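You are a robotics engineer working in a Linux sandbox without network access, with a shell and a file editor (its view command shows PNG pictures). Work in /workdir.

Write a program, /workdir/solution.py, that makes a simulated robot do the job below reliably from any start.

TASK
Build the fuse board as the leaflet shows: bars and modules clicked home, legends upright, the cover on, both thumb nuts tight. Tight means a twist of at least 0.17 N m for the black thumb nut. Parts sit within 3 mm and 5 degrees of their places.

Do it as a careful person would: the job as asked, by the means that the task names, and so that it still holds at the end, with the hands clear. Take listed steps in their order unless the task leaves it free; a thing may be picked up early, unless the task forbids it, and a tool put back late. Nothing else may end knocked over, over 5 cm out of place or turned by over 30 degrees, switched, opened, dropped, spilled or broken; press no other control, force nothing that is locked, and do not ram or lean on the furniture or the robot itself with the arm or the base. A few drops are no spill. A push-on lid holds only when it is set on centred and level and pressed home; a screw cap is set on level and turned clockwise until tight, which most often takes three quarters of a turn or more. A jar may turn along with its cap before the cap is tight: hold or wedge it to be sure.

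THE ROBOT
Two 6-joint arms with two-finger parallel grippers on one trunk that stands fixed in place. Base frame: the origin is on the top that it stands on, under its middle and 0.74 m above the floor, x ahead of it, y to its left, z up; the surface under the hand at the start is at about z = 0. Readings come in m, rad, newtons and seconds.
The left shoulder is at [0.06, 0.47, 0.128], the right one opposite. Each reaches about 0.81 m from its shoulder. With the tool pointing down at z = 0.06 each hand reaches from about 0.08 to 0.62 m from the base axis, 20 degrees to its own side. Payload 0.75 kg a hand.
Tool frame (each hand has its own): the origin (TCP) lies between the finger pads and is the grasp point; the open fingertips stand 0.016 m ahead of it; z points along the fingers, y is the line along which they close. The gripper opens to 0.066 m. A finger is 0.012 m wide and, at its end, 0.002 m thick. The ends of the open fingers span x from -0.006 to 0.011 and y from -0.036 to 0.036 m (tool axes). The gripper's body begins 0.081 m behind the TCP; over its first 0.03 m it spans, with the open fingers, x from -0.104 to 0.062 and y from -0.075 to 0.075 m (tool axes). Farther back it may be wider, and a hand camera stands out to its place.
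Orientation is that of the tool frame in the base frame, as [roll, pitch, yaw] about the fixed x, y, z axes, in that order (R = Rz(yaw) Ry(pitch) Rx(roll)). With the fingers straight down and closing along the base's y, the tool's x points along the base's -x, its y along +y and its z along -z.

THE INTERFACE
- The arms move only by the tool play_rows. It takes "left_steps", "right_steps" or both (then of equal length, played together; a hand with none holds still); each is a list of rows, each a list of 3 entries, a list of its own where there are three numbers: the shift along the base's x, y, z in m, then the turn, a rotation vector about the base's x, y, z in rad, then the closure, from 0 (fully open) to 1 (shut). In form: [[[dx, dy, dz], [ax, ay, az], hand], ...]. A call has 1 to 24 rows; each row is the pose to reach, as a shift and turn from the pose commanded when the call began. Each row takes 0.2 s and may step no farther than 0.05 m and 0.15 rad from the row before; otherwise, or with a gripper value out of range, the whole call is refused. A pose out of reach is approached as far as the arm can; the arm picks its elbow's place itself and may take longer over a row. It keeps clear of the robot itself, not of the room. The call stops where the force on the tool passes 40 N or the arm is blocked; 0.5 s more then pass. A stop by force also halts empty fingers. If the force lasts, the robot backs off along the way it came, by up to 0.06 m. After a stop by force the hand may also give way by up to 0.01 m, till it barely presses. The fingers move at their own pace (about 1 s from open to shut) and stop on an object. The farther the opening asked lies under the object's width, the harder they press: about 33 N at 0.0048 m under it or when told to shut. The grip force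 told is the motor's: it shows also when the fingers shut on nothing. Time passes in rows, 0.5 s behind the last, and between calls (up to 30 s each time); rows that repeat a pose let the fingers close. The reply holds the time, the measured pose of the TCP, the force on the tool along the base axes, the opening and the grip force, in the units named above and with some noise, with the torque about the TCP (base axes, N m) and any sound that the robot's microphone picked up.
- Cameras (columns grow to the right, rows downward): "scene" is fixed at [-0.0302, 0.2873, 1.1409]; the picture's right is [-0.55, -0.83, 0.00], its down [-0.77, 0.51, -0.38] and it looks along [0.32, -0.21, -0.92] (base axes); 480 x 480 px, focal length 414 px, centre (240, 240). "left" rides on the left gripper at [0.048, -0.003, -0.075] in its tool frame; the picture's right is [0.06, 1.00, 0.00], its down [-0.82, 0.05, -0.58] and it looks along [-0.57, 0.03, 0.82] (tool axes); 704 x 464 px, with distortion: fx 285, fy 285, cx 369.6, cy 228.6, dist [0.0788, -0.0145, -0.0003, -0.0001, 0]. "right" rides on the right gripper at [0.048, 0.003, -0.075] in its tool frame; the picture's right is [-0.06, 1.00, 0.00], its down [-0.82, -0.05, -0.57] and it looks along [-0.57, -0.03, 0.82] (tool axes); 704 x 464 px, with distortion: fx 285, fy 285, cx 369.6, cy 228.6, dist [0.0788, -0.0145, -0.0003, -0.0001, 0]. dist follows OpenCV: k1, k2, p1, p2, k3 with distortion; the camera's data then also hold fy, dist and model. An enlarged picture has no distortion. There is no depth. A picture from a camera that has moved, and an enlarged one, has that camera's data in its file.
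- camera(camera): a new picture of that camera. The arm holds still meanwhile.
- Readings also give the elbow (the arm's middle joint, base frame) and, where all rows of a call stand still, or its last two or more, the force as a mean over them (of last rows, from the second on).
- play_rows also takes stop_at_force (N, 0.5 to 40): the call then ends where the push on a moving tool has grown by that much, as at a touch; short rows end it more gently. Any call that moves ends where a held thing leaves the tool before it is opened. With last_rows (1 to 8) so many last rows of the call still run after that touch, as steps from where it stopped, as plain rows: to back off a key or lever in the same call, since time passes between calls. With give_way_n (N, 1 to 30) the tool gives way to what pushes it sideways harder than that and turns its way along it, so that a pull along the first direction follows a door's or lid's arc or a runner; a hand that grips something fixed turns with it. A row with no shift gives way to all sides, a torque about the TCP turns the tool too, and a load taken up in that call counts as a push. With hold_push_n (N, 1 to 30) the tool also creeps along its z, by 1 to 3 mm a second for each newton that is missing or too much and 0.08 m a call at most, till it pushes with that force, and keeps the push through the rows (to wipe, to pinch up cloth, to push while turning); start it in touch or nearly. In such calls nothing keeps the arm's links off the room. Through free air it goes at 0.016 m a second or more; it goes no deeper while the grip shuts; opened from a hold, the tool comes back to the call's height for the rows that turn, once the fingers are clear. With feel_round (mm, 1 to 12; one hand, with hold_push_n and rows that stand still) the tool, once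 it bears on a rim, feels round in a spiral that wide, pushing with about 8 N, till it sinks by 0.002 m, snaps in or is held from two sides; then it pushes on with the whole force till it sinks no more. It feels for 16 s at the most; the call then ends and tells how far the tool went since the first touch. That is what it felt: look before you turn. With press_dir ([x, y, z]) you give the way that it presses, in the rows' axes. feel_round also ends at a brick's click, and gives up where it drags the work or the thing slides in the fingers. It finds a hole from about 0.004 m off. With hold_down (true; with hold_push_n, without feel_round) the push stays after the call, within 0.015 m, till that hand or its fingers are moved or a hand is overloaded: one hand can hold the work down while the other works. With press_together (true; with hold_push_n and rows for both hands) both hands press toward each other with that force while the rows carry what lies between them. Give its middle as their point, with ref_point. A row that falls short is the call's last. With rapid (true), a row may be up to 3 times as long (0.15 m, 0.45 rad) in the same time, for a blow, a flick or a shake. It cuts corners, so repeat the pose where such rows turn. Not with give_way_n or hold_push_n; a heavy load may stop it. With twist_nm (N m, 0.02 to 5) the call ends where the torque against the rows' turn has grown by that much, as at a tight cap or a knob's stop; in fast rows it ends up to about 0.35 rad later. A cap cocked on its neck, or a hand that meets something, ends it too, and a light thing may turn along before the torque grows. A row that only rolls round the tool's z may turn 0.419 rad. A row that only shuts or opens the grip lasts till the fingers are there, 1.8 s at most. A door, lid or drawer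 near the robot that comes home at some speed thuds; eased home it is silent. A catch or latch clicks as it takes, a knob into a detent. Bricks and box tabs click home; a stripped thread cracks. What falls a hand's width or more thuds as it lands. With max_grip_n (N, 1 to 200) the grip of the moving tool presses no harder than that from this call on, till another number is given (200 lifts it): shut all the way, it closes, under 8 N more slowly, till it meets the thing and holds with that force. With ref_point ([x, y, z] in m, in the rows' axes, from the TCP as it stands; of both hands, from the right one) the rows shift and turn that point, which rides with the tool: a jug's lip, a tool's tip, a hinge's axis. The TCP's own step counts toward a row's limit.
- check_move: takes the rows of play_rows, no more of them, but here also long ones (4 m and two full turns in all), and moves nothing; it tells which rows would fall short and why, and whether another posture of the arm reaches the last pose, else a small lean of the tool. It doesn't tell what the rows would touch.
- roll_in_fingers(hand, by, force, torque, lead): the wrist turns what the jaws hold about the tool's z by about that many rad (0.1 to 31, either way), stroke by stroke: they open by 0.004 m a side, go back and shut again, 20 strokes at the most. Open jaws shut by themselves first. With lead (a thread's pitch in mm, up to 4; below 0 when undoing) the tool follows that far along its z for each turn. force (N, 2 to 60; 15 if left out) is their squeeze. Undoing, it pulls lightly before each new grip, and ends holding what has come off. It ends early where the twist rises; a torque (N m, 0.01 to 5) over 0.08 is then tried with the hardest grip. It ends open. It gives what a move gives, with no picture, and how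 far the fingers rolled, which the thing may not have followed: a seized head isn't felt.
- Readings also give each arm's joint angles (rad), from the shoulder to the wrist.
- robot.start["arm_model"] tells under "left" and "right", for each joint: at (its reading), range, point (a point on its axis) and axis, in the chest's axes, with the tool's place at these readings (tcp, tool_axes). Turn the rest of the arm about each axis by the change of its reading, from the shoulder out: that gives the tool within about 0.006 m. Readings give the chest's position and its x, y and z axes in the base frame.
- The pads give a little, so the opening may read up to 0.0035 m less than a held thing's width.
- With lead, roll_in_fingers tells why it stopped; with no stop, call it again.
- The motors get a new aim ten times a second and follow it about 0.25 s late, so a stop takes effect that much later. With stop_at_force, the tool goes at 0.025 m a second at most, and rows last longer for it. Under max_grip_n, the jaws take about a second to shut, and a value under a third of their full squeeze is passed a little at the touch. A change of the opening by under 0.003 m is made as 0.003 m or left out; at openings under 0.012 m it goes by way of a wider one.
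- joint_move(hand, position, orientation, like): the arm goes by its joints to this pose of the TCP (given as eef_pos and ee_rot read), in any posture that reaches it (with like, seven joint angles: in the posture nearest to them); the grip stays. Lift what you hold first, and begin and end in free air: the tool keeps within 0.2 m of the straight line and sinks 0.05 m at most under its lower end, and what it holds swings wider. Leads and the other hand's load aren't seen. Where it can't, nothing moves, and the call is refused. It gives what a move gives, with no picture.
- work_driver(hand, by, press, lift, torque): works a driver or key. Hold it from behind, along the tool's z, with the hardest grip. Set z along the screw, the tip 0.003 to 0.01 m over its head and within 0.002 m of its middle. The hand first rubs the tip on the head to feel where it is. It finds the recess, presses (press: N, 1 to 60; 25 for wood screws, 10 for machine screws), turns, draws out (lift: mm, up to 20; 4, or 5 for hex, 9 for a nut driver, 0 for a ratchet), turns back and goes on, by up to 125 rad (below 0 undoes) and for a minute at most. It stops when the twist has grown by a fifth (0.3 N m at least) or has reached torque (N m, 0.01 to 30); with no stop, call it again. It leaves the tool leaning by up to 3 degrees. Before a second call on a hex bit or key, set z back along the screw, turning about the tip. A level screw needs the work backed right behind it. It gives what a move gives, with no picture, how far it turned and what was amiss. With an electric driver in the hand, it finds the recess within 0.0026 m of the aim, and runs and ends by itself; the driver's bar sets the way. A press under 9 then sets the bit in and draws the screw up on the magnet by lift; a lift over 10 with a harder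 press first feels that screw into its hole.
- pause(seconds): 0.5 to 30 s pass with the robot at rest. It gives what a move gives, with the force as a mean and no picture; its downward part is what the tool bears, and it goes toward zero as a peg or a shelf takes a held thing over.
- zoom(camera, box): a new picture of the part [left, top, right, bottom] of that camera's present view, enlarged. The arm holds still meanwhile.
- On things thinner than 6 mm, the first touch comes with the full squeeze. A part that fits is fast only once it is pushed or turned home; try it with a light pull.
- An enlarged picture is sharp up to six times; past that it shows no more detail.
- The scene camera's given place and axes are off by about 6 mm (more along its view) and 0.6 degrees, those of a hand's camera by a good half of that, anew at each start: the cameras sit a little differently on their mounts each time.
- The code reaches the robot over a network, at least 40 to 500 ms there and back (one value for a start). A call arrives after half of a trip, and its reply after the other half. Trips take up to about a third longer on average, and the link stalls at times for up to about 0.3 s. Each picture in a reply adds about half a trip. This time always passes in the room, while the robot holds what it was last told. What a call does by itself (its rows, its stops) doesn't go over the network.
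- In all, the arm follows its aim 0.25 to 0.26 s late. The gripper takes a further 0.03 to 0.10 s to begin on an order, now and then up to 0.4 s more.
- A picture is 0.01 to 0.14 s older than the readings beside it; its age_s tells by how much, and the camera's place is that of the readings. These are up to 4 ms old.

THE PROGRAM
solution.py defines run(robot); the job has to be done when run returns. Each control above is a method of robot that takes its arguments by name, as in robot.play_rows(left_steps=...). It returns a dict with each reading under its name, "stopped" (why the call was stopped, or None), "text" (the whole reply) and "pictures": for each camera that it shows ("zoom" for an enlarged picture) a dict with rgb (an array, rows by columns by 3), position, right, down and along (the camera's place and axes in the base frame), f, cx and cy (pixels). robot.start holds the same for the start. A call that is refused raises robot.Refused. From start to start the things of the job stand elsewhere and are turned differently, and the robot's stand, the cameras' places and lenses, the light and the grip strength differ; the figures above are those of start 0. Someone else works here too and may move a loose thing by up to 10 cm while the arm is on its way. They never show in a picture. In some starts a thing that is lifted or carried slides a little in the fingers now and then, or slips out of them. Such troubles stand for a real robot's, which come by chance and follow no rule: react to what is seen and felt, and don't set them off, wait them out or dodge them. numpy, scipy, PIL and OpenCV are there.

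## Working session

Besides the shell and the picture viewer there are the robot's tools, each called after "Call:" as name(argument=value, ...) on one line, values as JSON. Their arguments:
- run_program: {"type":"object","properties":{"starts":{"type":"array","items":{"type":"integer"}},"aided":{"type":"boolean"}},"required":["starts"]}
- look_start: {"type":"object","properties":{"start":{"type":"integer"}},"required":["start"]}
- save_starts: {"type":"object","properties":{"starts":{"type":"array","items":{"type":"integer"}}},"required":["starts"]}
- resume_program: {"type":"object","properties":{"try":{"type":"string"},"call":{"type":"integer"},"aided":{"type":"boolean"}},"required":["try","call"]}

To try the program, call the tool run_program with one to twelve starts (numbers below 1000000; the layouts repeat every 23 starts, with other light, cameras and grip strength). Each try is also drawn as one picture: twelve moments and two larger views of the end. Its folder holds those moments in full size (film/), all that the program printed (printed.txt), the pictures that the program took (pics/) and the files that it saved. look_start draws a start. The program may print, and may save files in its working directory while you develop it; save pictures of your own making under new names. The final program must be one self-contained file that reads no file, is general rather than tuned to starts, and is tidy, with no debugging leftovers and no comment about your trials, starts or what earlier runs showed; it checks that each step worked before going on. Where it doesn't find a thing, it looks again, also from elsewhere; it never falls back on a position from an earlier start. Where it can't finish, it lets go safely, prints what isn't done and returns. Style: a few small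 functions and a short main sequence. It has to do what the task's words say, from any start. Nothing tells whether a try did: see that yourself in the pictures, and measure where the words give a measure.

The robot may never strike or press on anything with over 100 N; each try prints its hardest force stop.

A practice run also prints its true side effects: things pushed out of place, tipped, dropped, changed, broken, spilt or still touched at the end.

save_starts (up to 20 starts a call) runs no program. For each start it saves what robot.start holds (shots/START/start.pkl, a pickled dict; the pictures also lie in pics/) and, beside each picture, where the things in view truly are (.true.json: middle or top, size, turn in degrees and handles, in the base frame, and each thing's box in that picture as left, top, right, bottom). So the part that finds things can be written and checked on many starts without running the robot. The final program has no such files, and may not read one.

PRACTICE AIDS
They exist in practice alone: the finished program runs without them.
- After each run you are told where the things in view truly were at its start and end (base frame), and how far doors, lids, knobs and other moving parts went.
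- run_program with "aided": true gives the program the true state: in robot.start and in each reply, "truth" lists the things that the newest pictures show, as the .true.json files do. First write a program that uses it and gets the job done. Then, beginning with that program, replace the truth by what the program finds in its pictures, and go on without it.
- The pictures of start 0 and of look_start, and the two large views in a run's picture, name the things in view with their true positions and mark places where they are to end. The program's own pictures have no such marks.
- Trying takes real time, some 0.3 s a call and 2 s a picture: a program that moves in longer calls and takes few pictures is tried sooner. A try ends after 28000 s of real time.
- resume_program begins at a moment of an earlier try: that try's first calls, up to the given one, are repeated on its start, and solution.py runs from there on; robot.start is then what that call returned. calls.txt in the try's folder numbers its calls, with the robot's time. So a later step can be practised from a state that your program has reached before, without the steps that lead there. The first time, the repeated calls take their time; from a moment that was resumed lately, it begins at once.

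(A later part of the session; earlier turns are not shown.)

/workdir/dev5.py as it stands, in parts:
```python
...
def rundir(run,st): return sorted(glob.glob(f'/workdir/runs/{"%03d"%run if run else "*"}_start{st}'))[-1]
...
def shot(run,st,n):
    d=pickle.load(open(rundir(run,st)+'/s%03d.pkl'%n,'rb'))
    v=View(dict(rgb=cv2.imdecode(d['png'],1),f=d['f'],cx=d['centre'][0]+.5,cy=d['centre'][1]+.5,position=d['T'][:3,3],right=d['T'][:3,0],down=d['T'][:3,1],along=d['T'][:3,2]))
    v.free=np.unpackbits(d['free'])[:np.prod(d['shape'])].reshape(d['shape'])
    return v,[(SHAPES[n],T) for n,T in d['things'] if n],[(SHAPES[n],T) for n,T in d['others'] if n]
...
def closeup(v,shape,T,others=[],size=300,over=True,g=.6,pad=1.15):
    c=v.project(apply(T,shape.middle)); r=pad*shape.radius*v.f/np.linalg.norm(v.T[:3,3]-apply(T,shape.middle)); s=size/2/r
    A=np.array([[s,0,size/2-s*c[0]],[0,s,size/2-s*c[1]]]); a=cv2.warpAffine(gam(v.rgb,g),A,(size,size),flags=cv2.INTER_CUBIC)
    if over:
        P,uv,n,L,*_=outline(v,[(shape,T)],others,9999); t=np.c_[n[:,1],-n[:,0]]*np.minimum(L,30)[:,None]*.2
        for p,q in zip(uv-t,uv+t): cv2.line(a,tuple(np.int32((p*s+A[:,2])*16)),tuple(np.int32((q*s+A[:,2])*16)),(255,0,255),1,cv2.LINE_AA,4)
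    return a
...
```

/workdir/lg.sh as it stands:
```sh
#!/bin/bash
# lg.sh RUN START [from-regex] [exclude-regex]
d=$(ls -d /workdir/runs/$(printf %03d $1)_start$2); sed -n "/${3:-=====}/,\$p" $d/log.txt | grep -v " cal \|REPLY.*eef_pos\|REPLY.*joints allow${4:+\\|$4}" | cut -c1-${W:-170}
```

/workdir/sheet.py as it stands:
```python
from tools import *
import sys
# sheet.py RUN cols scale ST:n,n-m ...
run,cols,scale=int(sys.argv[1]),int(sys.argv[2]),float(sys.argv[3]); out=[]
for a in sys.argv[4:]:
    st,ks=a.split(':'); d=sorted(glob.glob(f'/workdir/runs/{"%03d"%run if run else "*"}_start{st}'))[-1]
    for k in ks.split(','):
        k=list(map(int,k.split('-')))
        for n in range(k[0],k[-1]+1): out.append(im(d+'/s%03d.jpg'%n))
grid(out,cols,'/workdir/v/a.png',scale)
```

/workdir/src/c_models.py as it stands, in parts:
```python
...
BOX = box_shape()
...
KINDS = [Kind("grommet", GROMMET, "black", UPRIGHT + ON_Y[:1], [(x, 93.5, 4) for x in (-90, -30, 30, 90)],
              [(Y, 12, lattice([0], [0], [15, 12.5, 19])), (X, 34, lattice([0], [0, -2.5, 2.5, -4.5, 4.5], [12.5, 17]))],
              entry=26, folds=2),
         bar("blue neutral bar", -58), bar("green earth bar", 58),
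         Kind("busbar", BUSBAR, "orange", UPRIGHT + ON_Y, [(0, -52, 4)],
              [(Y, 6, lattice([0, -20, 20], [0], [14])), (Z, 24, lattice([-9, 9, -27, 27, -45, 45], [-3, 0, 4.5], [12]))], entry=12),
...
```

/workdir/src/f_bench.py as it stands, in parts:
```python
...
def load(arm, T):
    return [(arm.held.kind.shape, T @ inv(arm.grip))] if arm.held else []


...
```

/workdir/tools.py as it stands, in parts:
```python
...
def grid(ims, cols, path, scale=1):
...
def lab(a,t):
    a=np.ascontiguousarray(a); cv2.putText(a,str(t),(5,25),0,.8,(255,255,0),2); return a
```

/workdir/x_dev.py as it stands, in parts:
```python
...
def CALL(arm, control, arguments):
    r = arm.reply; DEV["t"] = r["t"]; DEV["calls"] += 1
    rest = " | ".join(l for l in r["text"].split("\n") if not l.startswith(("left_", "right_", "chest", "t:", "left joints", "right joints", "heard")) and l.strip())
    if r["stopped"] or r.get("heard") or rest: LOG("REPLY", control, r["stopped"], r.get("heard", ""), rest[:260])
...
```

```bash
cd /workdir; W=200 ./lg.sh 18 0 "===== 0 " "above\|force\| part \|width" | head -60; echo; W=200 ./lg.sh 18 2 "===== 2 " "above\|force\| part \|width" | head -75
```

```text
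   76 c27 ===== 0 grommet 110
   76 c27 pick grommet left 7.7 [0.00 0.00 15.0] [0.00 0.00 -1.0] 0.02
  109 c32 at grasp [0.34 0.27 -0.27 -0.14 -0.37 -0.30]
  115 c35 #21 load grommet 0.44 [-1.3 0.15 0.75 -0.08 -0.99 0.13]
  117 c36 #22 load grommet 0.45 [-0.10 -0.04 0.07 0.13 -0.10 0.05]
  120 c38 peck [0.79 0.25 -6.7] [-0.23 -0.78 0.25 -0.14 0.19 -0.09] [-0.80 0.50 2.6]
  126 c41 pushed 10 [-0.55 -1.2 -0.73 -0.02 -0.19 -0.35] False
  129 c44 left [0.09 0.15 0.98 0.00 -0.00 0.10] False
  129 c44 ===== 1 grommet 166
  129 c44 pick grommet left 0.00 [0.00 0.00 15.0] [0.00 0.00 -1.0] 0.03
  142 c49 at grasp [-0.65 0.00 -0.42 0.17 0.04 -0.03]
  150 c53 #26 load grommet 0.42 [-2.9 0.16 0.17 0.10 -1.8 0.11]
  153 c54 #27 load grommet 0.46 [-0.07 -0.06 0.04 0.15 -0.13 0.11]
  156 c56 peck [0.66 0.99 -2.9] [0.91 -0.64 4.1 -0.19 0.01 -0.23] [-0.20 -0.40 11.6]
  161 c58 rubbed [0.79 0.24 -5.7] [-4.3 5.5 1.5]
  167 c61 pushed 10 [-0.51 -0.29 -0.44 -0.04 0.08 -0.32] False
  171 c64 left [-0.02 0.57 1.3 -0.00 -0.00 -1.2] False
  171 c64 ===== 2 grommet 224
  171 c64 pick grommet left 10.0 [0.00 4.5 17.0] [0.00 -1.0 0.00] 0.05
  183 c66 SETBACK the grommet lies otherwise than it seemed
  185 c68 pick grommet left 8.4 [0.00 4.5 17.0] [0.00 -0.98 -0.17] 0.05
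  195 c72 at grasp [0.04 0.72 1.7 -0.08 -0.15 -0.60]
  205 c76 SETBACK the fingers missed the grommet
  206 c78 pick grommet left 5.8 [0.00 4.5 17.0] [0.00 -0.94 -0.34] 0.05
  214 c82 at grasp [-0.69 0.11 -0.45 -0.09 -0.13 -0.21]
  217 c84 set down [453.8 233.2 15.0] 20.0
  222 c85 #34 load grommet 0.64 [-0.11 -0.65 0.55 -0.18 -1.3 -0.72]
  225 c87 down [0.13 0.86 0.31 -0.22 0.12 -0.40]
  229 c90 pick grommet left 40.0 [0.00 4.5 12.5] [0.00 -0.77 -0.64] 0.05
  230 c91 SETBACK the grommet lies otherwise than it seemed
  230 c91 FAILED the grommet lies otherwise than it seemed
  233 c93 ===== 3 grommet 292
  233 c93 pick grommet left 0.00 [0.00 4.5 12.5] [0.00 -1.0 0.00] 0.05
  241 c96 SETBACK the left arm does not reach there
  244 c98 pick grommet left 40.0 [0.00 4.5 12.5] [0.00 -0.77 -0.64] 0.05
  247 c99 SETBACK the grommet lies otherwise than it seemed
  249 c101 pick grommet left 0.00 [0.00 4.5 12.5] [0.00 -1.0 0.00] 0.05
  257 c104 SETBACK the left arm does not reach there
  257 c104 FAILED the left arm does not reach there
  260 c106 ===== 4 blue neutral bar 319
  260 c106 pick blue neutral bar right 40.0 [-28.0 4.0 12.0] [0.64 -0.77 0.00] 0.04
  277 c111 at grasp [-1.9 0.23 -0.14 0.16 0.37 -0.22]
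  280 c113 hand over [299.0 31.1 130.7] [12.0 0.00 13.0] [0.00 0.00 -1.0]
  284 c114 #43 load blue neutral bar 0.53 [-0.32 -0.28 -0.58 0.57 0.17 0.21]
  289 c116 SETBACK the blue neutral bar is not where it was
  296 c120 set down [456.0 28.0 47.0] 49.8
  306 c122 #45 load blue neutral bar 0.53 [-0.02 0.08 -0.08 -0.24 -0.07 -0.04]
  310 c124 down [1.1 0.40 0.47 0.28 0.04 -0.03]
  328 c132 => blue neutral bar [457.0 30.0 47.6] [1.00 0.00 -0.00] 0.42 207.5 0.51
  328 c132 #48 search
  328 c132 pick blue neutral bar left 40.0 [0.00 0.00 13.0] [-0.77 0.00 -0.64] 0.03
  347 c137 at grasp [-0.65 -0.98 0.72 -0.02 -0.55 -0.25]
  350 c139 set down [444.0 48.0 9.0] 50.0
  358 c141 #51 load blue neutral bar 0.37 [-1.1 0.04 2.0 -0.12 -0.07 -0.07]
  361 c143 down [0.43 0.91 0.52 -0.12 0.11 0.08]
  364 c146 pick blue neutral bar left 10.0 [0.00 0.00 15.0] [-0.17 0.00 -0.98] 0.03
  375 c151 at grasp [0.57 0.99 -3.2 0.16 0.05 0.10]
  380 c154 #54 load blue neutral bar 0.33 [-1.0 0.29 -1.2 -0.88 -0.89 0.02]
  380 c154 #55 load blue neutral bar 0.34 [-0.76 0.26 -0.73 -0.65 0.68 -0.10]
  383 c155 #56 load blue neutral bar 0.32 [0.12 0.25 -1.4 -1.3 -0.01 0.17]

  169 c72 ===== 2 grommet 219
  169 c72 pick grommet left 11.1 [0.00 0.00 15.0] [-0.17 0.00 -0.98] 0.03
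  177 c76 at grasp [1.2 0.11 -0.29 0.08 0.10 0.19]
  183 c79 #34 load grommet 0.54 [-1.1 0.19 0.69 -0.11 -1.6 0.13]
  183 c79 SETBACK the grommet lies badly in the hand
  185 c81 set down [144.0 12.0 0.00] 8.4
  188 c82 #35 load grommet 0.61 [0.64 -0.04 3.3 0.14 -0.22 0.03]
  191 c84 down [0.71 0.48 -1.3 0.00 -0.04 -0.07]
  195 c88 pick grommet left 17.6 [0.00 0.00 12.5] [-0.17 0.00 -0.98] 0.03
  204 c92 at grasp [0.64 -0.50 1.3 -0.04 -0.33 -0.11]
  210 c95 #38 load grommet 0.36 [-0.29 -0.07 3.0 0.20 -0.65 0.86]
  210 c95 SETBACK the grommet lies badly in the hand
  212 c97 set down [456.0 248.0 9.0] 9.3
  215 c98 #39 load grommet 0.51 [0.22 0.17 2.9 -0.08 -1.6 -0.60]
  217 c100 down [0.51 2.7 -1.7 0.39 0.11 0.17]
  222 c104 pick grommet left 10.0 [0.00 0.00 12.5] [-0.17 0.00 -0.98] 0.03
  228 c108 at grasp [0.61 -0.02 0.65 0.04 -0.05 0.09]
  234 c111 #42 load grommet 0.51 [-1.2 0.19 1.9 -0.09 -1.5 0.09]
  234 c111 SETBACK the grommet lies badly in the hand
  234 c111 FAILED the grommet lies badly in the hand
  236 c113 set down [456.0 248.0 9.0] 8.5
  239 c114 #43 load grommet 0.50 [0.05 -0.07 -0.05 0.14 0.13 0.12]
  242 c116 down [0.62 1.3 -2.0 -0.06 -0.17 0.13]
  246 c120 ===== 3 grommet 314
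  246 c120 pick grommet left 30.0 [0.00 0.00 15.0] [-0.50 0.00 -0.87] 0.03
  253 c124 at grasp [-0.17 1.3 -0.42 -0.00 0.03 0.02]
  259 c127 #46 load grommet 0.59 [-2.1 -0.19 2.3 1.5 0.02 -0.59]
  261 c128 #47 load grommet 0.53 [0.01 -0.00 0.05 0.03 0.01 0.02]
  264 c130 peck [0.91 0.72 -4.4] [0.67 -0.89 2.6 -0.37 0.24 0.18] [1.5 -2.5 4.2]
  269 c133 pushed 10 [-0.07 -2.0 0.53 -0.65 0.03 0.09] False
  272 c136 left [-0.30 0.93 1.9 -0.00 -0.00 -0.25] False
  272 c136 ===== 4 blue neutral bar 359
  272 c136 pick blue neutral bar left 0.00 [-28.0 4.0 12.0] [-0.00 -1.0 0.00] 0.04
  283 c140 at grasp [-1.5 -1.0 0.49 -0.18 0.10 -0.03]
  286 c142 hand over [330.2 25.1 142.5] [12.0 0.00 15.0] [-0.50 0.00 -0.87]
  295 c144 #51 load blue neutral bar 0.53 [-0.49 0.45 -1.8 -0.15 -0.14 0.70]
  307 c149 at grasp [1.6 0.30 0.91 0.07 -0.44 0.55]
  322 c156 #54 load blue neutral bar 0.47 [-1.5 -0.24 -0.47 0.35 -0.54 -0.06]
  325 c157 #55 load blue neutral bar 0.46 [0.09 -0.01 -0.26 0.04 0.13 0.01]
  327 c159 peck [1.0 0.38 -4.4] [-0.26 1.0 2.6 0.26 0.13 0.19] [-0.80 -2.2 4.4]
  331 c162 pushed 16 [-1.0 0.23 0.90 0.22 -0.14 0.16] False
  334 c164 pushed 24 [0.50 0.23 0.75 0.44 -0.19 -0.11] False
  336 c165 REPLY play_rows None snap 
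  337 c166 pushed 32 [-0.83 0.15 -0.82 0.20 -0.09 -0.02] True
  341 c169 left [-0.02 -1.4 1.0 0.00 -0.00 0.02] True
  341 c169 ===== 5 green earth bar 456
  341 c169 pick green earth bar right 20.2 [28.0 4.0 12.0] [-0.34 -0.94 0.00] 0.04
  359 c174 at grasp [-0.23 -0.09 0.46 0.11 0.10 -0.02]
  362 c176 hand over [316.6 25.7 127.9] [-12.0 0.00 15.0] [0.17 0.00 -0.98]
  373 c179 #59 load green earth bar 0.44 [-0.01 -0.29 0.76 0.92 0.75 -0.22]
  386 c184 at grasp [0.32 0.24 0.11 -0.25 0.22 0.32]
  403 c191 #62 load green earth bar 0.39 [-0.37 0.29 0.87 -0.79 2.1 0.17]
  405 c192 #63 load green earth bar 0.28 [0.08 0.14 -0.05 -0.55 0.17 0.11]
  405 c192 #64 load green earth bar 0.29 [0.08 0.18 -0.09 -0.70 0.17 0.13]
  405 c192 SETBACK the green earth bar is not seen in the hand
  409 c194 set down [456.0 48.0 9.0] 12.1
  412 c195 #65 load green earth bar 0.29 [0.02 0.17 0.18 -0.70 0.12 0.10]
  412 c195 #66 load green earth bar 0.29 [0.02 0.17 0.09 -0.70 0.08 0.10]
  412 c195 SETBACK the green earth bar is not seen in the hand
  416 c197 set down [460.0 48.0 9.0] 12.1
  417 c198 #67 load green earth bar 0.28 [0.01 0.15 0.15 -0.61 0.11 0.10]
  417 c198 #68 load green earth bar 0.28 [0.01 0.15 0.16 -0.61 0.12 0.09]
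  417 c198 SETBACK the green earth bar is not seen in the hand
  417 c198 FAILED the green earth bar is not seen in the hand
  421 c200 set down [460.0 48.0 9.0] 12.1
  422 c201 #69 load green earth bar 0.29 [0.02 0.15 0.06 -0.62 0.07 0.09]
  422 c201 #70 load green earth bar 0.29 [0.02 0.15 0.06 -0.62 0.07 0.09]
  422 c201 SETBACK the green earth bar is not seen in the hand
  426 c203 set down [460.0 48.0 9.0] 12.1
  427 c204 #71 load green earth bar 0.30 [0.02 0.15 -0.03 -0.60 0.06 0.08]
  427 c204 #72 load green earth bar 0.30 [0.02 0.15 -0.04 -0.60 0.06 0.08]
  427 c204 SETBACK the green earth bar is not seen in the hand
  427 c204 Traceback (most recent call last):
  File "solution.py", line 1766, in run
    persist(bench, lambda: insert(bench, *fetch(bench, kind, bench.box @ seat)), TRIES)
```

```bash
cd /workdir; W=200 ./lg.sh 18 20 "xxxxx" ; grep -n "box\|cal \|mount" runs/018_start20/log.txt | head -24 | cut -c1-120; grep "force\|stopped" runs/018_start{0,20}/log.txt | grep REPLY | cut -c1-300; python sheet.py 18 4 .7 2:62,63,34,38 7:83,84,61,66 0:54,56,44,31
```

```text
1:    9 c4 mount 0.39 [-2.3 2.2 1.2]
2:    9 c4 => box [296.8 43.2 10.2] [-0.00 -0.03 1.00] 0.50 19940.9 0.84
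4:    9 c4 cal left 0.54 [0.25 0.03 -0.05 -0.01 0.04 -0.00]
5:   18 c5 mount 0.41 [0.00 0.02 -0.03]
6:   18 c5 cal left 0.56 [-0.52 -1.7 0.45 0.71 -0.12 -0.26]
8:   22 c6 mount 0.41 [0.03 -0.00 -0.08]
9:   22 c6 cal left 0.54 [0.31 0.69 -0.12 0.11 -0.03 0.04]
11:   29 c8 mount 0.41 [-0.01 0.00 0.02]
12:   29 c8 cal left 0.55 [0.50 0.18 0.38 0.02 0.10 -0.02]
14:   37 c10 mount 0.34 [0.00 0.45 -1.2]
16:   37 c10 => box [316.9 36.0 4.1] [0.02 0.06 1.00] 0.48 19305.8 0.83
17:   37 c10 cal right 0.51 [0.08 -0.03 -0.03 0.02 0.03 -0.00]
18:   46 c11 mount 0.35 [0.02 -0.01 -0.01]
19:   46 c11 cal right 0.56 [-3.1 -0.96 1.2 1.0 -0.57 0.32]
21:   50 c12 mount 0.35 [0.01 -0.01 -0.02]
22:   50 c12 cal right 0.55 [-1.1 -0.49 0.18 -0.02 0.22 -0.07]
24:   58 c14 mount 0.36 [-0.07 0.00 -0.03]
25:   58 c14 cal right 0.54 [-0.98 0.24 -0.52 0.01 0.03 0.01]
27:   58 c14 box [310.8 42.1 9.0] [0.00 0.00 -89.5]
28:   61 c15 cal right 0.57 [1.6 1.3 0.57 -0.00 -0.11 -0.01]
29:   64 c16 cal right 0.55 [-0.57 -0.86 -0.28 -0.02 0.03 0.03]
30:   66 c17 cal right 0.55 [0.17 0.55 0.19 0.00 -0.02 0.00]
31:   81 c22 cal left 0.56 [-1.4 0.65 -0.58 0.05 -0.18 0.06]
32:   84 c23 cal left 0.51 [-0.79 1.4 -0.36 0.42 0.29 -0.20]
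runs/018_start0/log.txt:  419 c178 REPLY play_rows stopped in row 3 (left hand): the force on the tool passed its limit at 40 N (the readings are from after the stop); the commanded pose is now the measured one  stops so far: 1, the hardest at 40 N | stopped in row 3 (left hand): the force on the to
runs/018_start20/log.txt:  390 c141 REPLY play_rows stopped in row 9 (left hand): the force on the tool passed its limit at 40 N (the readings are from after the stop); the commanded pose is now the measured one  stops so far: 1, the hardest at 40 N | stopped in row 9 (left hand): the force on the t
runs/018_start20/log.txt:  653 c244 REPLY play_rows stopped in row 3 (right hand): the force on the tool passed its limit at 40 N (the readings are from after the stop); the commanded pose is now the measured one  stops so far: 2, the hardest at 40 N | stopped in row 3 (right hand): the force on the
runs/018_start20/log.txt: 1065 c394 REPLY play_rows stopped in row 9 (left hand): the force on the tool passed its limit at 41 N (the readings are from after the stop); the commanded pose is now the measured one  stops so far: 3, the hardest at 41 N | stopped in row 9 (left hand): the force on the t
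runs/018_start20/log.txt: 1106 c414 REPLY play_rows stopped in row 10 (left hand): the force on the tool passed its limit at 45 N (the readings are from after the stop); the commanded pose is now the measured one  stops so far: 4, the hardest at 45 N | stopped in row 10 (left hand): the force on the
```

View /workdir/v/a.png

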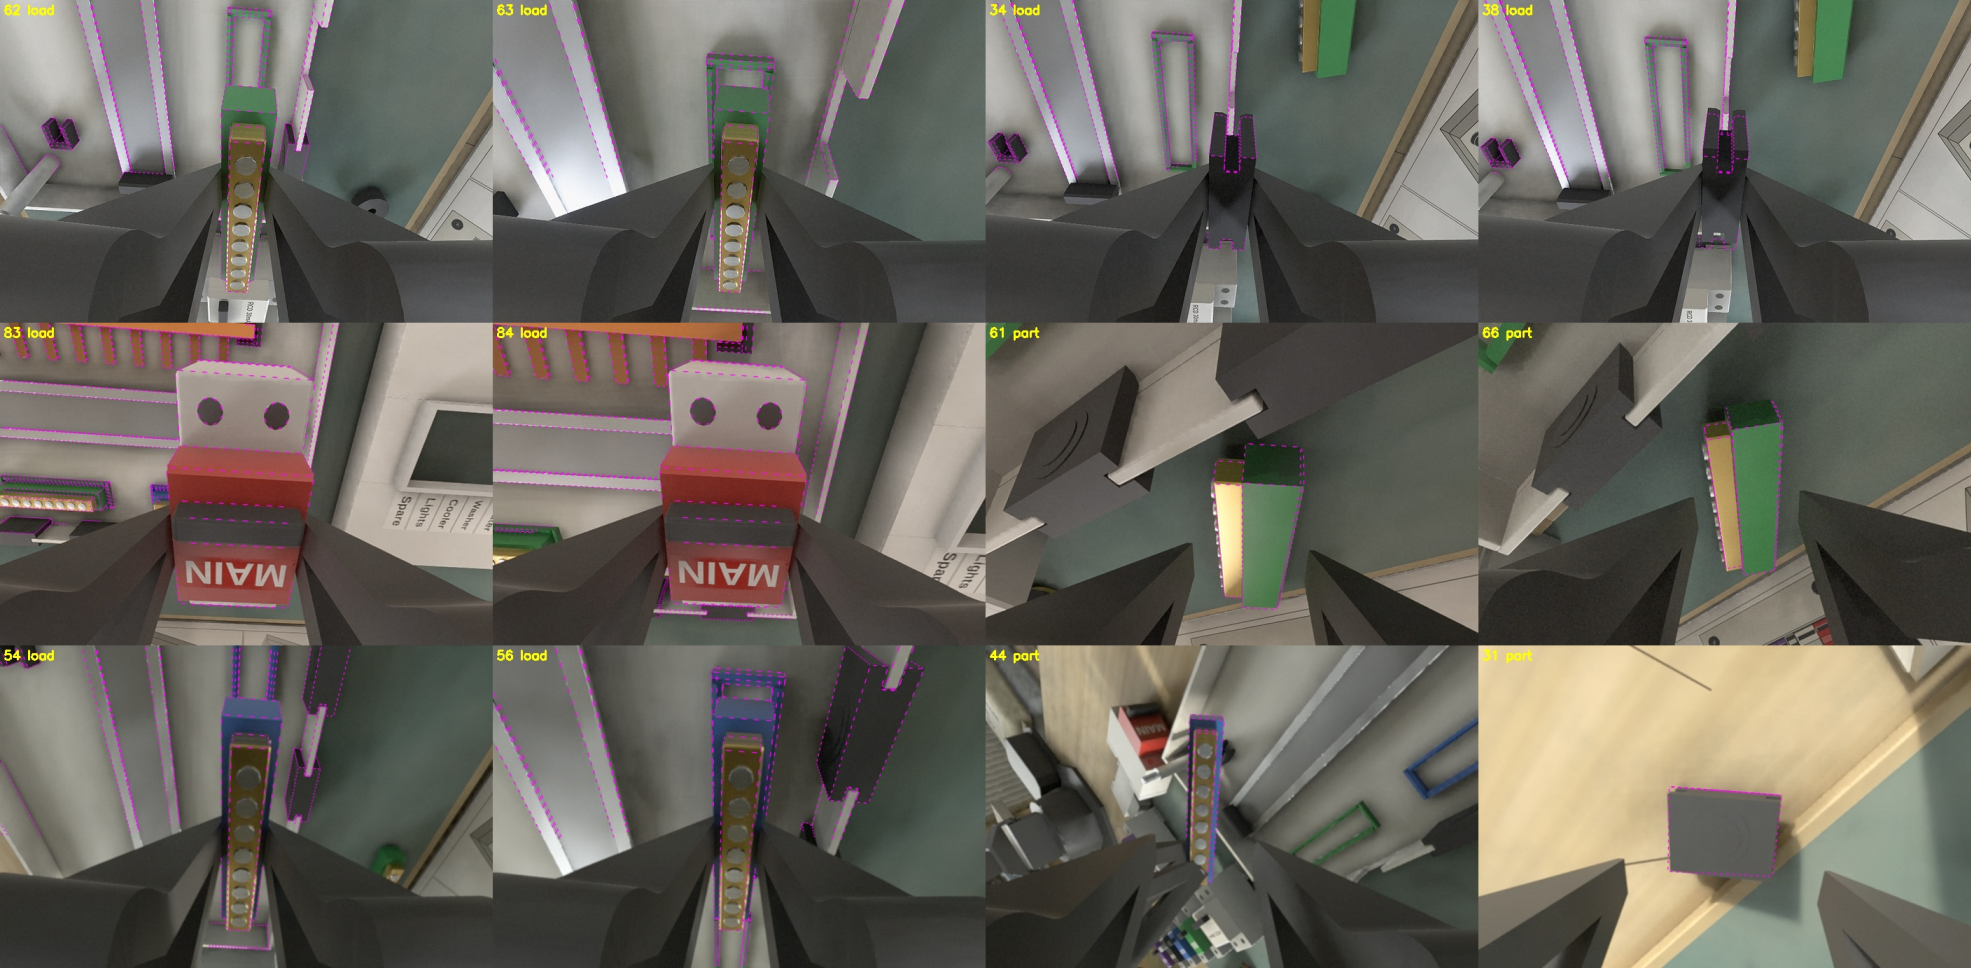

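```bash
cd /workdir; W=170 ./lg.sh 18 20 "===== 2 " "above\|width\|at grasp" | head -100
```

```text
  254 c91 ===== 2 grommet 328
  254 c91 pick grommet left 40.8 [0.00 2.5 12.5] [0.00 -0.64 -0.77] 0.05
  260 c92 #37 part grommet 0.44 0.56 [-12.9 18.5 -1.1 26.9 0.25 175.3]
  260 c92 SETBACK the grommet lies otherwise than it seemed
  263 c94 pick grommet left 20.5 [0.00 2.5 12.5] [0.00 -0.94 0.34] 0.05
  272 c96 #38 part grommet 0.50 0.88 [-0.74 -1.9 -0.46 -1.5 4.8 0.61]
  272 c96 SETBACK the grommet lies otherwise than it seemed
  275 c98 pick grommet left 21.5 [0.00 4.5 12.5] [0.00 -0.94 0.34] 0.05
  278 c99 #39 part grommet 0.58 0.92 [0.81 -0.01 0.63 -0.77 -9.3 0.66]
  283 c101 #40 part grommet 0.52 0.85 [0.39 1.0 0.66 6.1 6.3 -1.4]
  290 c104 hand over [299.3 40.2 138.7] [0.00 0.00 19.0] [0.34 0.00 -0.94]
  294 c105 #41 load grommet 0.71 [-0.89 -0.46 0.95 -0.41 -0.66 -0.24]
  300 c107 #42 part grommet 0.54 0.87 [-1.9 -0.31 3.6 3.7 2.5 1.3]
  302 c108 #43 part grommet 0.54 0.88 [-0.10 0.50 -1.0 -1.2 -0.53 0.10]
  325 c116 #44 load grommet 0.43 [-1.1 -0.40 2.4 0.24 -1.1 -0.38]
  328 c117 #45 load grommet 0.52 [-1.8 0.11 2.1 -0.33 -6.0 0.03]
  332 c119 peck [0.16 0.31 -7.9] [-0.25 0.14 -0.88 0.05 0.15 0.22] [0.50 1.1 1.6]
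  337 c121 force [0.40 -0.10 13.0]
  338 c122 pushed 10 [0.23 0.99 -0.85 0.10 -0.18 0.17] False
  342 c125 #46 part grommet 0.37 0.90 [-0.37 -1.6 1.9 -1.1 0.17 -0.37]
  342 c125 left [0.47 -0.36 1.0 -0.00 -0.00 -0.19] False
  342 c125 ===== 3 grommet 440
  342 c125 pick grommet left 30.0 [0.00 0.00 15.0] [-0.50 0.00 -0.87] 0.02
  353 c127 #47 part grommet 0.36 0.94 [0.88 0.09 0.44 0.01 0.14 -1.5]
  357 c129 #48 part grommet 0.42 0.97 [0.36 -0.38 1.0 -0.13 -0.04 0.04]
  374 c134 #49 load grommet 0.57 [0.64 0.02 0.29 0.45 0.67 0.27]
  377 c135 #50 load grommet 0.56 [-1.0 -0.04 0.05 -0.05 -2.0 -0.65]
  381 c137 peck [1.8 0.59 -3.8] [0.51 -1.8 3.2 -0.55 -0.18 -0.32] [0.00 1.1 7.1]
  386 c139 force [-11.2 15.6 27.9]
  387 c140 pushed 10 [0.99 -3.1 22.3 -2.4 -0.10 0.34] False
  390 c141 REPLY play_rows stopped in row 9 (left hand): the force on the tool passed its limit at 40 N (the readings are from after the stop); the commanded pose is now 
  390 c141 SETBACK the left arm was stopped: stopped in row 9 (left hand): the force on the tool passed its limit at 40 N (the readings are from after the stop); the comm
  391 c142 REPLY joint_move None  stops so far: 1, the hardest at 40 N
  392 c143 REPLY play_rows None  stops so far: 1, the hardest at 40 N
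  395 c144 REPLY play_rows None  stops so far: 1, the hardest at 40 N
  395 c144 set down [456.0 100.0 9.0] 31.4
  398 c145 REPLY play_rows None  stops so far: 1, the hardest at 40 N
  398 c145 #51 load grommet 0.57 [0.01 -0.03 -0.11 0.11 -0.07 0.35]
  401 c146 REPLY play_rows None  stops so far: 1, the hardest at 40 N
  403 c147 REPLY play_rows None  stops so far: 1, the hardest at 40 N
  403 c147 down [1.1 0.57 1.0 -0.22 0.08 0.28]
  404 c148 REPLY play_rows None  stops so far: 1, the hardest at 40 N
  405 c149 REPLY play_rows None  stops so far: 1, the hardest at 40 N
  407 c150 REPLY play_rows None  stops so far: 1, the hardest at 40 N
  408 c151 REPLY play_rows None  stops so far: 1, the hardest at 40 N
  408 c151 pick grommet left 30.0 [0.00 0.00 15.0] [-0.50 0.00 -0.87] 0.03
  413 c152 REPLY play_rows None  stops so far: 1, the hardest at 40 N
  417 c153 REPLY play_rows None  stops so far: 1, the hardest at 40 N
  417 c153 #52 part grommet 0.41 0.76 [0.72 -0.33 -0.89 0.59 0.12 0.07]
  419 c154 REPLY play_rows None  stops so far: 1, the hardest at 40 N
  421 c155 REPLY play_rows None  stops so far: 1, the hardest at 40 N
  421 c155 #53 part grommet 0.39 0.71 [-0.11 0.41 1.6 0.82 0.06 -0.19]
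  424 c156 REPLY play_rows None  stops so far: 1, the hardest at 40 N
  426 c157 REPLY play_rows None  stops so far: 1, the hardest at 40 N
  427 c158 REPLY play_rows None  stops so far: 1, the hardest at 40 N
  430 c159 REPLY play_rows None  stops so far: 1, the hardest at 40 N
  430 c159 #54 load grommet 0.53 [-1.4 0.04 2.3 0.48 0.36 -0.41]
  433 c160 REPLY play_rows None  stops so far: 1, the hardest at 40 N
  433 c160 #55 load grommet 0.48 [-0.37 0.06 0.62 -0.15 -1.4 0.07]
  435 c161 REPLY play_rows None  stops so far: 1, the hardest at 40 N
  436 c162 REPLY play_rows None  stops so far: 1, the hardest at 40 N
  436 c162 peck [0.15 0.87 -4.7] [0.80 0.14 2.3 -0.31 -0.03 0.22] [-0.90 1.8 4.9]
  439 c163 REPLY play_rows None  stops so far: 1, the hardest at 40 N
  442 c164 REPLY play_rows None  stops so far: 1, the hardest at 40 N
  442 c164 force [2.5 -3.4 12.3]
  443 c165 REPLY play_rows None  stops so far: 1, the hardest at 40 N
  443 c165 pushed 10 [0.02 -3.0 0.56 -0.72 -0.41 -0.18] False
  444 c166 REPLY play_rows None  stops so far: 1, the hardest at 40 N
  446 c167 REPLY play_rows None  stops so far: 1, the hardest at 40 N
  448 c168 REPLY play_rows None  stops so far: 1, the hardest at 40 N
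  448 c168 #56 part grommet 0.47 0.73 [0.23 4.0 1.6 1.7 0.01 0.03]
  448 c168 left [-0.07 0.68 1.6 0.00 -0.00 -0.07] False
  448 c168 ===== 4 blue neutral bar 586
  454 c169 REPLY play_rows None  stops so far: 1, the hardest at 40 N
  457 c170 REPLY play_rows None  stops so far: 1, the hardest at 40 N
  459 c171 REPLY play_rows None  stops so far: 1, the hardest at 40 N
  462 c172 REPLY play_rows None  stops so far: 1, the hardest at 40 N
  465 c173 REPLY play_rows None  stops so far: 1, the hardest at 40 N
  468 c174 REPLY play_rows None  stops so far: 1, the hardest at 40 N
  471 c175 REPLY play_rows None  stops so far: 1, the hardest at 40 N
  474 c176 REPLY play_rows None  stops so far: 1, the hardest at 40 N
  477 c177 REPLY play_rows None  stops so far: 1, the hardest at 40 N
  480 c178 REPLY play_rows None  stops so far: 1, the hardest at 40 N
  482 c179 REPLY play_rows None  stops so far: 1, the hardest at 40 N
  486 c180 REPLY play_rows None  stops so far: 1, the hardest at 40 N
  488 c181 REPLY play_rows None  stops so far: 1, the hardest at 40 N
  491 c182 REPLY play_rows None  stops so far: 1, the hardest at 40 N
  491 c182 => blue neutral bar [486.5 103.4 9.3] [0.01 -0.01 1.00] 0.43 557.7 0.63
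  491 c182 #68 search
  491 c182 pick blue neutral bar left 0.00 [28.0 0.00 13.0] [0.00 0.00 -1.0] 0.03
  502 c183 REPLY play_rows None  stops so far: 1, the hardest at 40 N
  502 c183 #69 part blue neutral bar 0.55 0.54 [0.69 0.08 0.71 2.4 -1.4 -0.25]
  504 c184 REPLY play_rows None  stops so far: 1, the hardest at 40 N
  506 c185 REPLY play_rows None  stops so far: 1, the hardest at 40 N
  506 c185 #70 part blue neutral bar 0.45 0.50 [0.85 -0.46 0.65 -0.18 -1.7 -0.09]
  509 c186 REPLY play_rows None  stops so far: 1, the hardest at 40 N
  511 c187 REPLY play_rows None  stops so far: 1, the hardest at 40 N
  513 c188 REPLY play_rows None  stops so far: 1, the hardest at 40 N
  515 c189 REPLY play_rows None  stops so far: 1, the hardest at 40 N
  515 c189 #71 load blue neutral bar 0.41 [-1.9 0.28 0.31 -1.1 -3.1 -0.01]
```

```bash
cd /workdir; sed -i 's/"left joints", "right joints", "heard"))/"left joints", "right joints", "heard", "stops so far", "stopped in"))/' x_dev.py; sed -i 's/ | grep -v " cal / | grep -v "None  stops so far" | grep -v " cal /' lg.sh; cat lg.sh; W=170 ./lg.sh 18 20 "#71 " "above\|width\|at grasp\| part " | head -64; python sheet.py 18 3 .75 20:50,56,72,73,74,75
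```

```text
#!/bin/bash
# lg.sh RUN START [from-regex] [exclude-regex]
d=$(ls -d /workdir/runs/$(printf %03d $1)_start$2); sed -n "/${3:-=====}/,\$p" $d/log.txt | grep -v "None  stops so far" | grep -v " cal \|REPLY.*eef_pos\|REPLY.*joints allow${4:+\\|$4}" | cut -c1-${W:-170}
  515 c189 #71 load blue neutral bar 0.41 [-1.9 0.28 0.31 -1.1 -3.1 -0.01]
  519 c190 #72 load blue neutral bar 0.34 [0.05 0.35 -0.02 -0.88 0.06 -0.12]
  522 c192 peck [0.13 1.4 -3.5] [1.4 0.13 3.5 -0.20 0.08 -0.12] [0.10 1.6 8.6]
  526 c194 REPLY play_rows None snap stops so far: 1, the hardest at 40 N
  526 c194 force [0.40 -0.50 17.6]
  528 c195 pushed 16 [0.22 0.17 -1.0 0.15 -0.14 -0.05] True
  532 c198 left [-0.02 1.1 1.7 -0.00 -0.00 -0.10] True
  532 c198 ===== 5 green earth bar 689
  532 c198 pick green earth bar left 20.0 [28.0 4.0 12.0] [-0.34 -0.94 0.00] 0.04
  547 c200 SETBACK the green earth bar lies otherwise than it seemed
  551 c202 pick green earth bar left 30.2 [28.0 2.0 12.0] [-0.50 -0.87 0.00] 0.04
  572 c209 hand over [294.2 35.4 133.2] [-12.0 0.00 15.0] [0.00 0.00 -1.0]
  577 c210 #77 load green earth bar 0.37 [-0.80 0.32 1.2 -1.0 -2.0 0.16]
  604 c220 #80 load green earth bar 0.39 [-0.58 -0.64 -0.20 1.9 2.0 -0.05]
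  607 c221 #81 load green earth bar 0.36 [-0.39 -0.34 0.56 1.0 -2.0 -0.18]
  611 c223 peck [2.0 1.8 -3.1] [1.7 2.0 3.9 0.43 -0.30 0.13] [1.3 1.9 10.2]
  615 c225 REPLY play_rows None snap stops so far: 1, the hardest at 40 N
  615 c225 force [-1.2 -1.7 16.6]
  616 c226 pushed 16 [0.59 1.1 -1.2 -0.64 -0.11 0.09] True
  620 c229 left [0.36 -1.8 3.5 -0.00 -0.00 0.03] True
  620 c229 SETBACK the green earth bar is not home
  624 c231 pick green earth bar right 0.00 [0.00 0.00 13.0] [0.00 0.00 -1.0] 0.03
  646 c240 #85 load green earth bar 0.16 [-0.02 -0.62 -0.80 -1.8 -1.9 0.65]
  646 c240 #86 load green earth bar 0.18 [-0.66 -0.77 9.5 0.50 0.29 0.64]
  646 c240 SETBACK the green earth bar is not seen in the hand
  646 c240 FAILED the green earth bar is not seen in the hand
  651 c243 set down [428.0 -144.0 9.0] 0.00
  653 c244 REPLY play_rows stopped in row 3 (right hand): the force on the tool passed its limit at 40 N (the readings are from after the stop); the commanded pose is now
  653 c244 SETBACK the right arm was stopped: stopped in row 3 (right hand): the force on the tool passed its limit at 40 N (the readings are from after the stop); the co
  658 c248 REPLY play_rows None pop stops so far: 2, the hardest at 40 N
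  658 c248 set down [428.0 -144.0 9.0] 0.00
  665 c250 #87 load green earth bar 0.22 [-2.1 1.1 5.2 -2.4 -7.6 -0.33]
  665 c250 #88 load green earth bar 0.34 [-1.9 -0.46 13.0 1.5 -4.4 -0.23]
  669 c252 down [-1.9 -2.9 1.7 -0.04 0.26 -0.31]
  676 c257 ===== 6 busbar 898
  676 c257 pick busbar right 0.00 [0.00 0.00 14.0] [0.00 0.00 -1.0] 0.02
  701 c266 #91 load busbar 0.57 [0.09 -0.47 3.6 0.79 0.03 -0.20]
  701 c266 SETBACK the busbar lies badly in the hand
  705 c269 set down [128.2 35.3 0.00] 0.79
  715 c271 #92 load busbar 0.55 [-0.25 0.16 0.45 -0.41 -0.16 -0.03]
  719 c273 down [-0.34 -0.43 0.39 -0.13 0.13 -0.01]
  723 c276 pick busbar left 0.00 [0.00 0.00 14.0] [0.00 0.00 -1.0] 0.02
  753 c286 #95 load busbar 0.57 [-0.29 0.57 -0.38 -1.2 -0.30 -0.20]
  756 c287 #96 load busbar 0.49 [0.00 0.02 -0.34 -0.11 -0.14 0.08]
  761 c289 peck [3.2 1.2 10.3] [1.0 -3.1 17.3 -1.6 -0.65 -0.10] [-2.3 5.4 31.1]
  766 c290 rubbed [1.9 5.2 2.4] [-3.8 9.4 11.9]
  767 c291 #97 load busbar 0.39 [-1.6 -0.20 -0.51 0.15 -5.9 0.16]
  771 c293 peck [0.62 3.4 2.2] [3.2 -0.57 9.2 -0.84 -0.51 0.14] [1.5 0.30 19.9]
  776 c294 rubbed [0.52 5.8 1.7] [-2.8 9.5 13.1]
  778 c295 #98 load busbar 0.33 [-0.98 -0.04 -0.98 0.07 -5.7 -0.12]
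  782 c297 peck [1.5 4.1 1.9] [3.3 1.4 8.9 -0.20 -0.57 0.47] [1.7 1.9 21.7]
  787 c298 rubbed [0.37 5.1 1.8] [-3.6 10.9 12.7]
  788 c299 #99 load busbar 0.35 [-0.91 -0.00 -0.91 -0.07 -5.8 0.26]
  793 c301 peck [0.23 4.8 2.2] [3.6 -0.15 9.2 -0.43 -0.61 0.77] [1.7 -1.0 20.3]
  798 c302 rubbed [0.80 6.0 2.1] [-2.1 9.0 13.9]
  799 c303 #100 load busbar 0.38 [-0.44 0.02 -1.1 0.09 -6.8 -0.18]
  803 c305 peck [2.7 7.7 2.5] [4.6 1.9 9.5 -0.26 -1.2 1.9] [2.6 -0.20 21.3]
  808 c306 rubbed [1.6 7.0 2.3] [-1.3 11.2 14.7]
  810 c307 #101 load busbar 0.38 [-0.75 0.03 -1.1 -0.04 -7.5 -0.06]
  814 c309 peck [2.2 6.3 3.1] [3.8 1.6 10.1 0.05 -1.0 1.6] [5.5 -6.4 20.5]
  819 c310 rubbed [2.6 5.7 2.2] [-0.50 11.3 12.7]
  820 c311 #102 load busbar 0.33 [-0.76 0.02 -0.34 -0.09 -7.6 0.16]
  820 c311 SETBACK the left arm does not reach there
  824 c313 set down [104.9 46.2 90.0] 50.2
```

View /workdir/v/a.png

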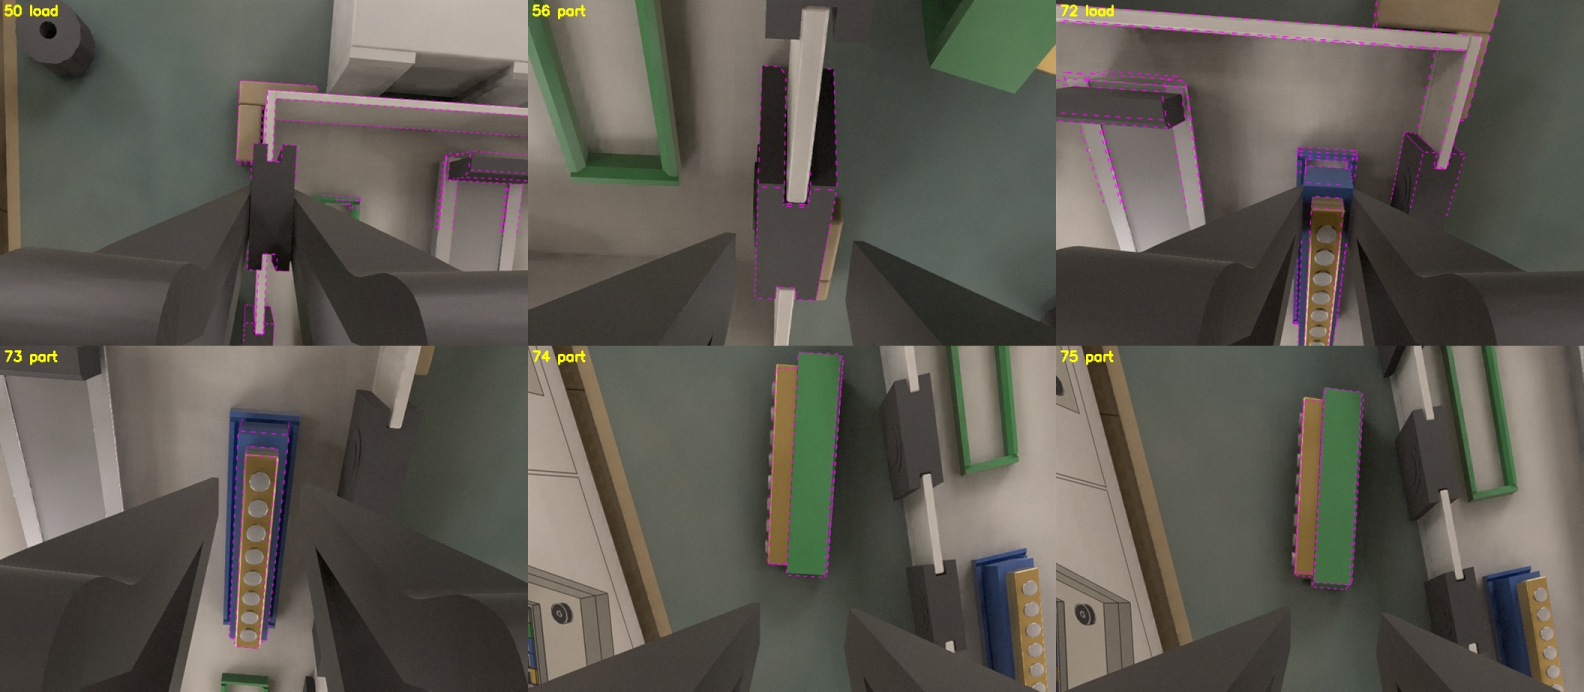

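```bash
cd /workdir; cat > t45.py <<'E'
from dev5 import *
import json
d=json.load(open(glob.glob('shots/0/pics/*scene*.true.json')[0]))
for t in (d if isinstance(d,list) else d.get('things',d)):
    if any(k in str(t.get('name')) for k in ('bar','cover','nut')): print({k:v for k,v in t.items() if k!='box'})
B=KN['blue neutral bar'].shape; out=[]
def box_of(run,st): return pickle.load(open(rundir(run,st)+'/state.pkl','rb'))['box']
for st,n,k in ((7,58,1),(7,72,2),(2,56,1),(20,73,1),(20,82,2),(7,83,2),(7,76,1),(7,99,2)):
    v,th,ot=shot(18,st,n); T=box_of(18,st)@KINDS[k].seats[0]; T0=T
    out.append(lab(closeup(v,KINDS[k].shape,T,[(BOX,box_of(18,st))],480,True,.7,1.0),n))
grid(out,4,'v/a.png')
E
OMP_NUM_THREADS=1 python t45.py
```

```text
{'name': 'orange busbar', 'centre': [0.483, -0.339, 0.021], 'size': [0.18, 0.025, 0.024], 'yaw': 110.0, 'tilt': 0, 'foot_top_z': [0.009, 0.033]}
{'name': 'fuse board cover', 'centre': [0.297, 0.362, 0.033], 'size': [0.27, 0.19, 0.047], 'yaw': 78.0, 'tilt': 0, 'foot_top_z': [0.009, 0.056]}
{'name': 'blue neutral bar', 'centre': [0.485, 0.074, 0.016], 'size': [0.076, 0.014, 0.024], 'yaw': 83.0, 'tilt': 90, 'foot_top_z': [0.009, 0.023]}
{'name': 'green earth bar', 'centre': [0.48, -0.021, 0.021], 'size': [0.076, 0.014, 0.024], 'yaw': -90.0, 'tilt': 0, 'foot_top_z': [0.009, 0.033]}
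```

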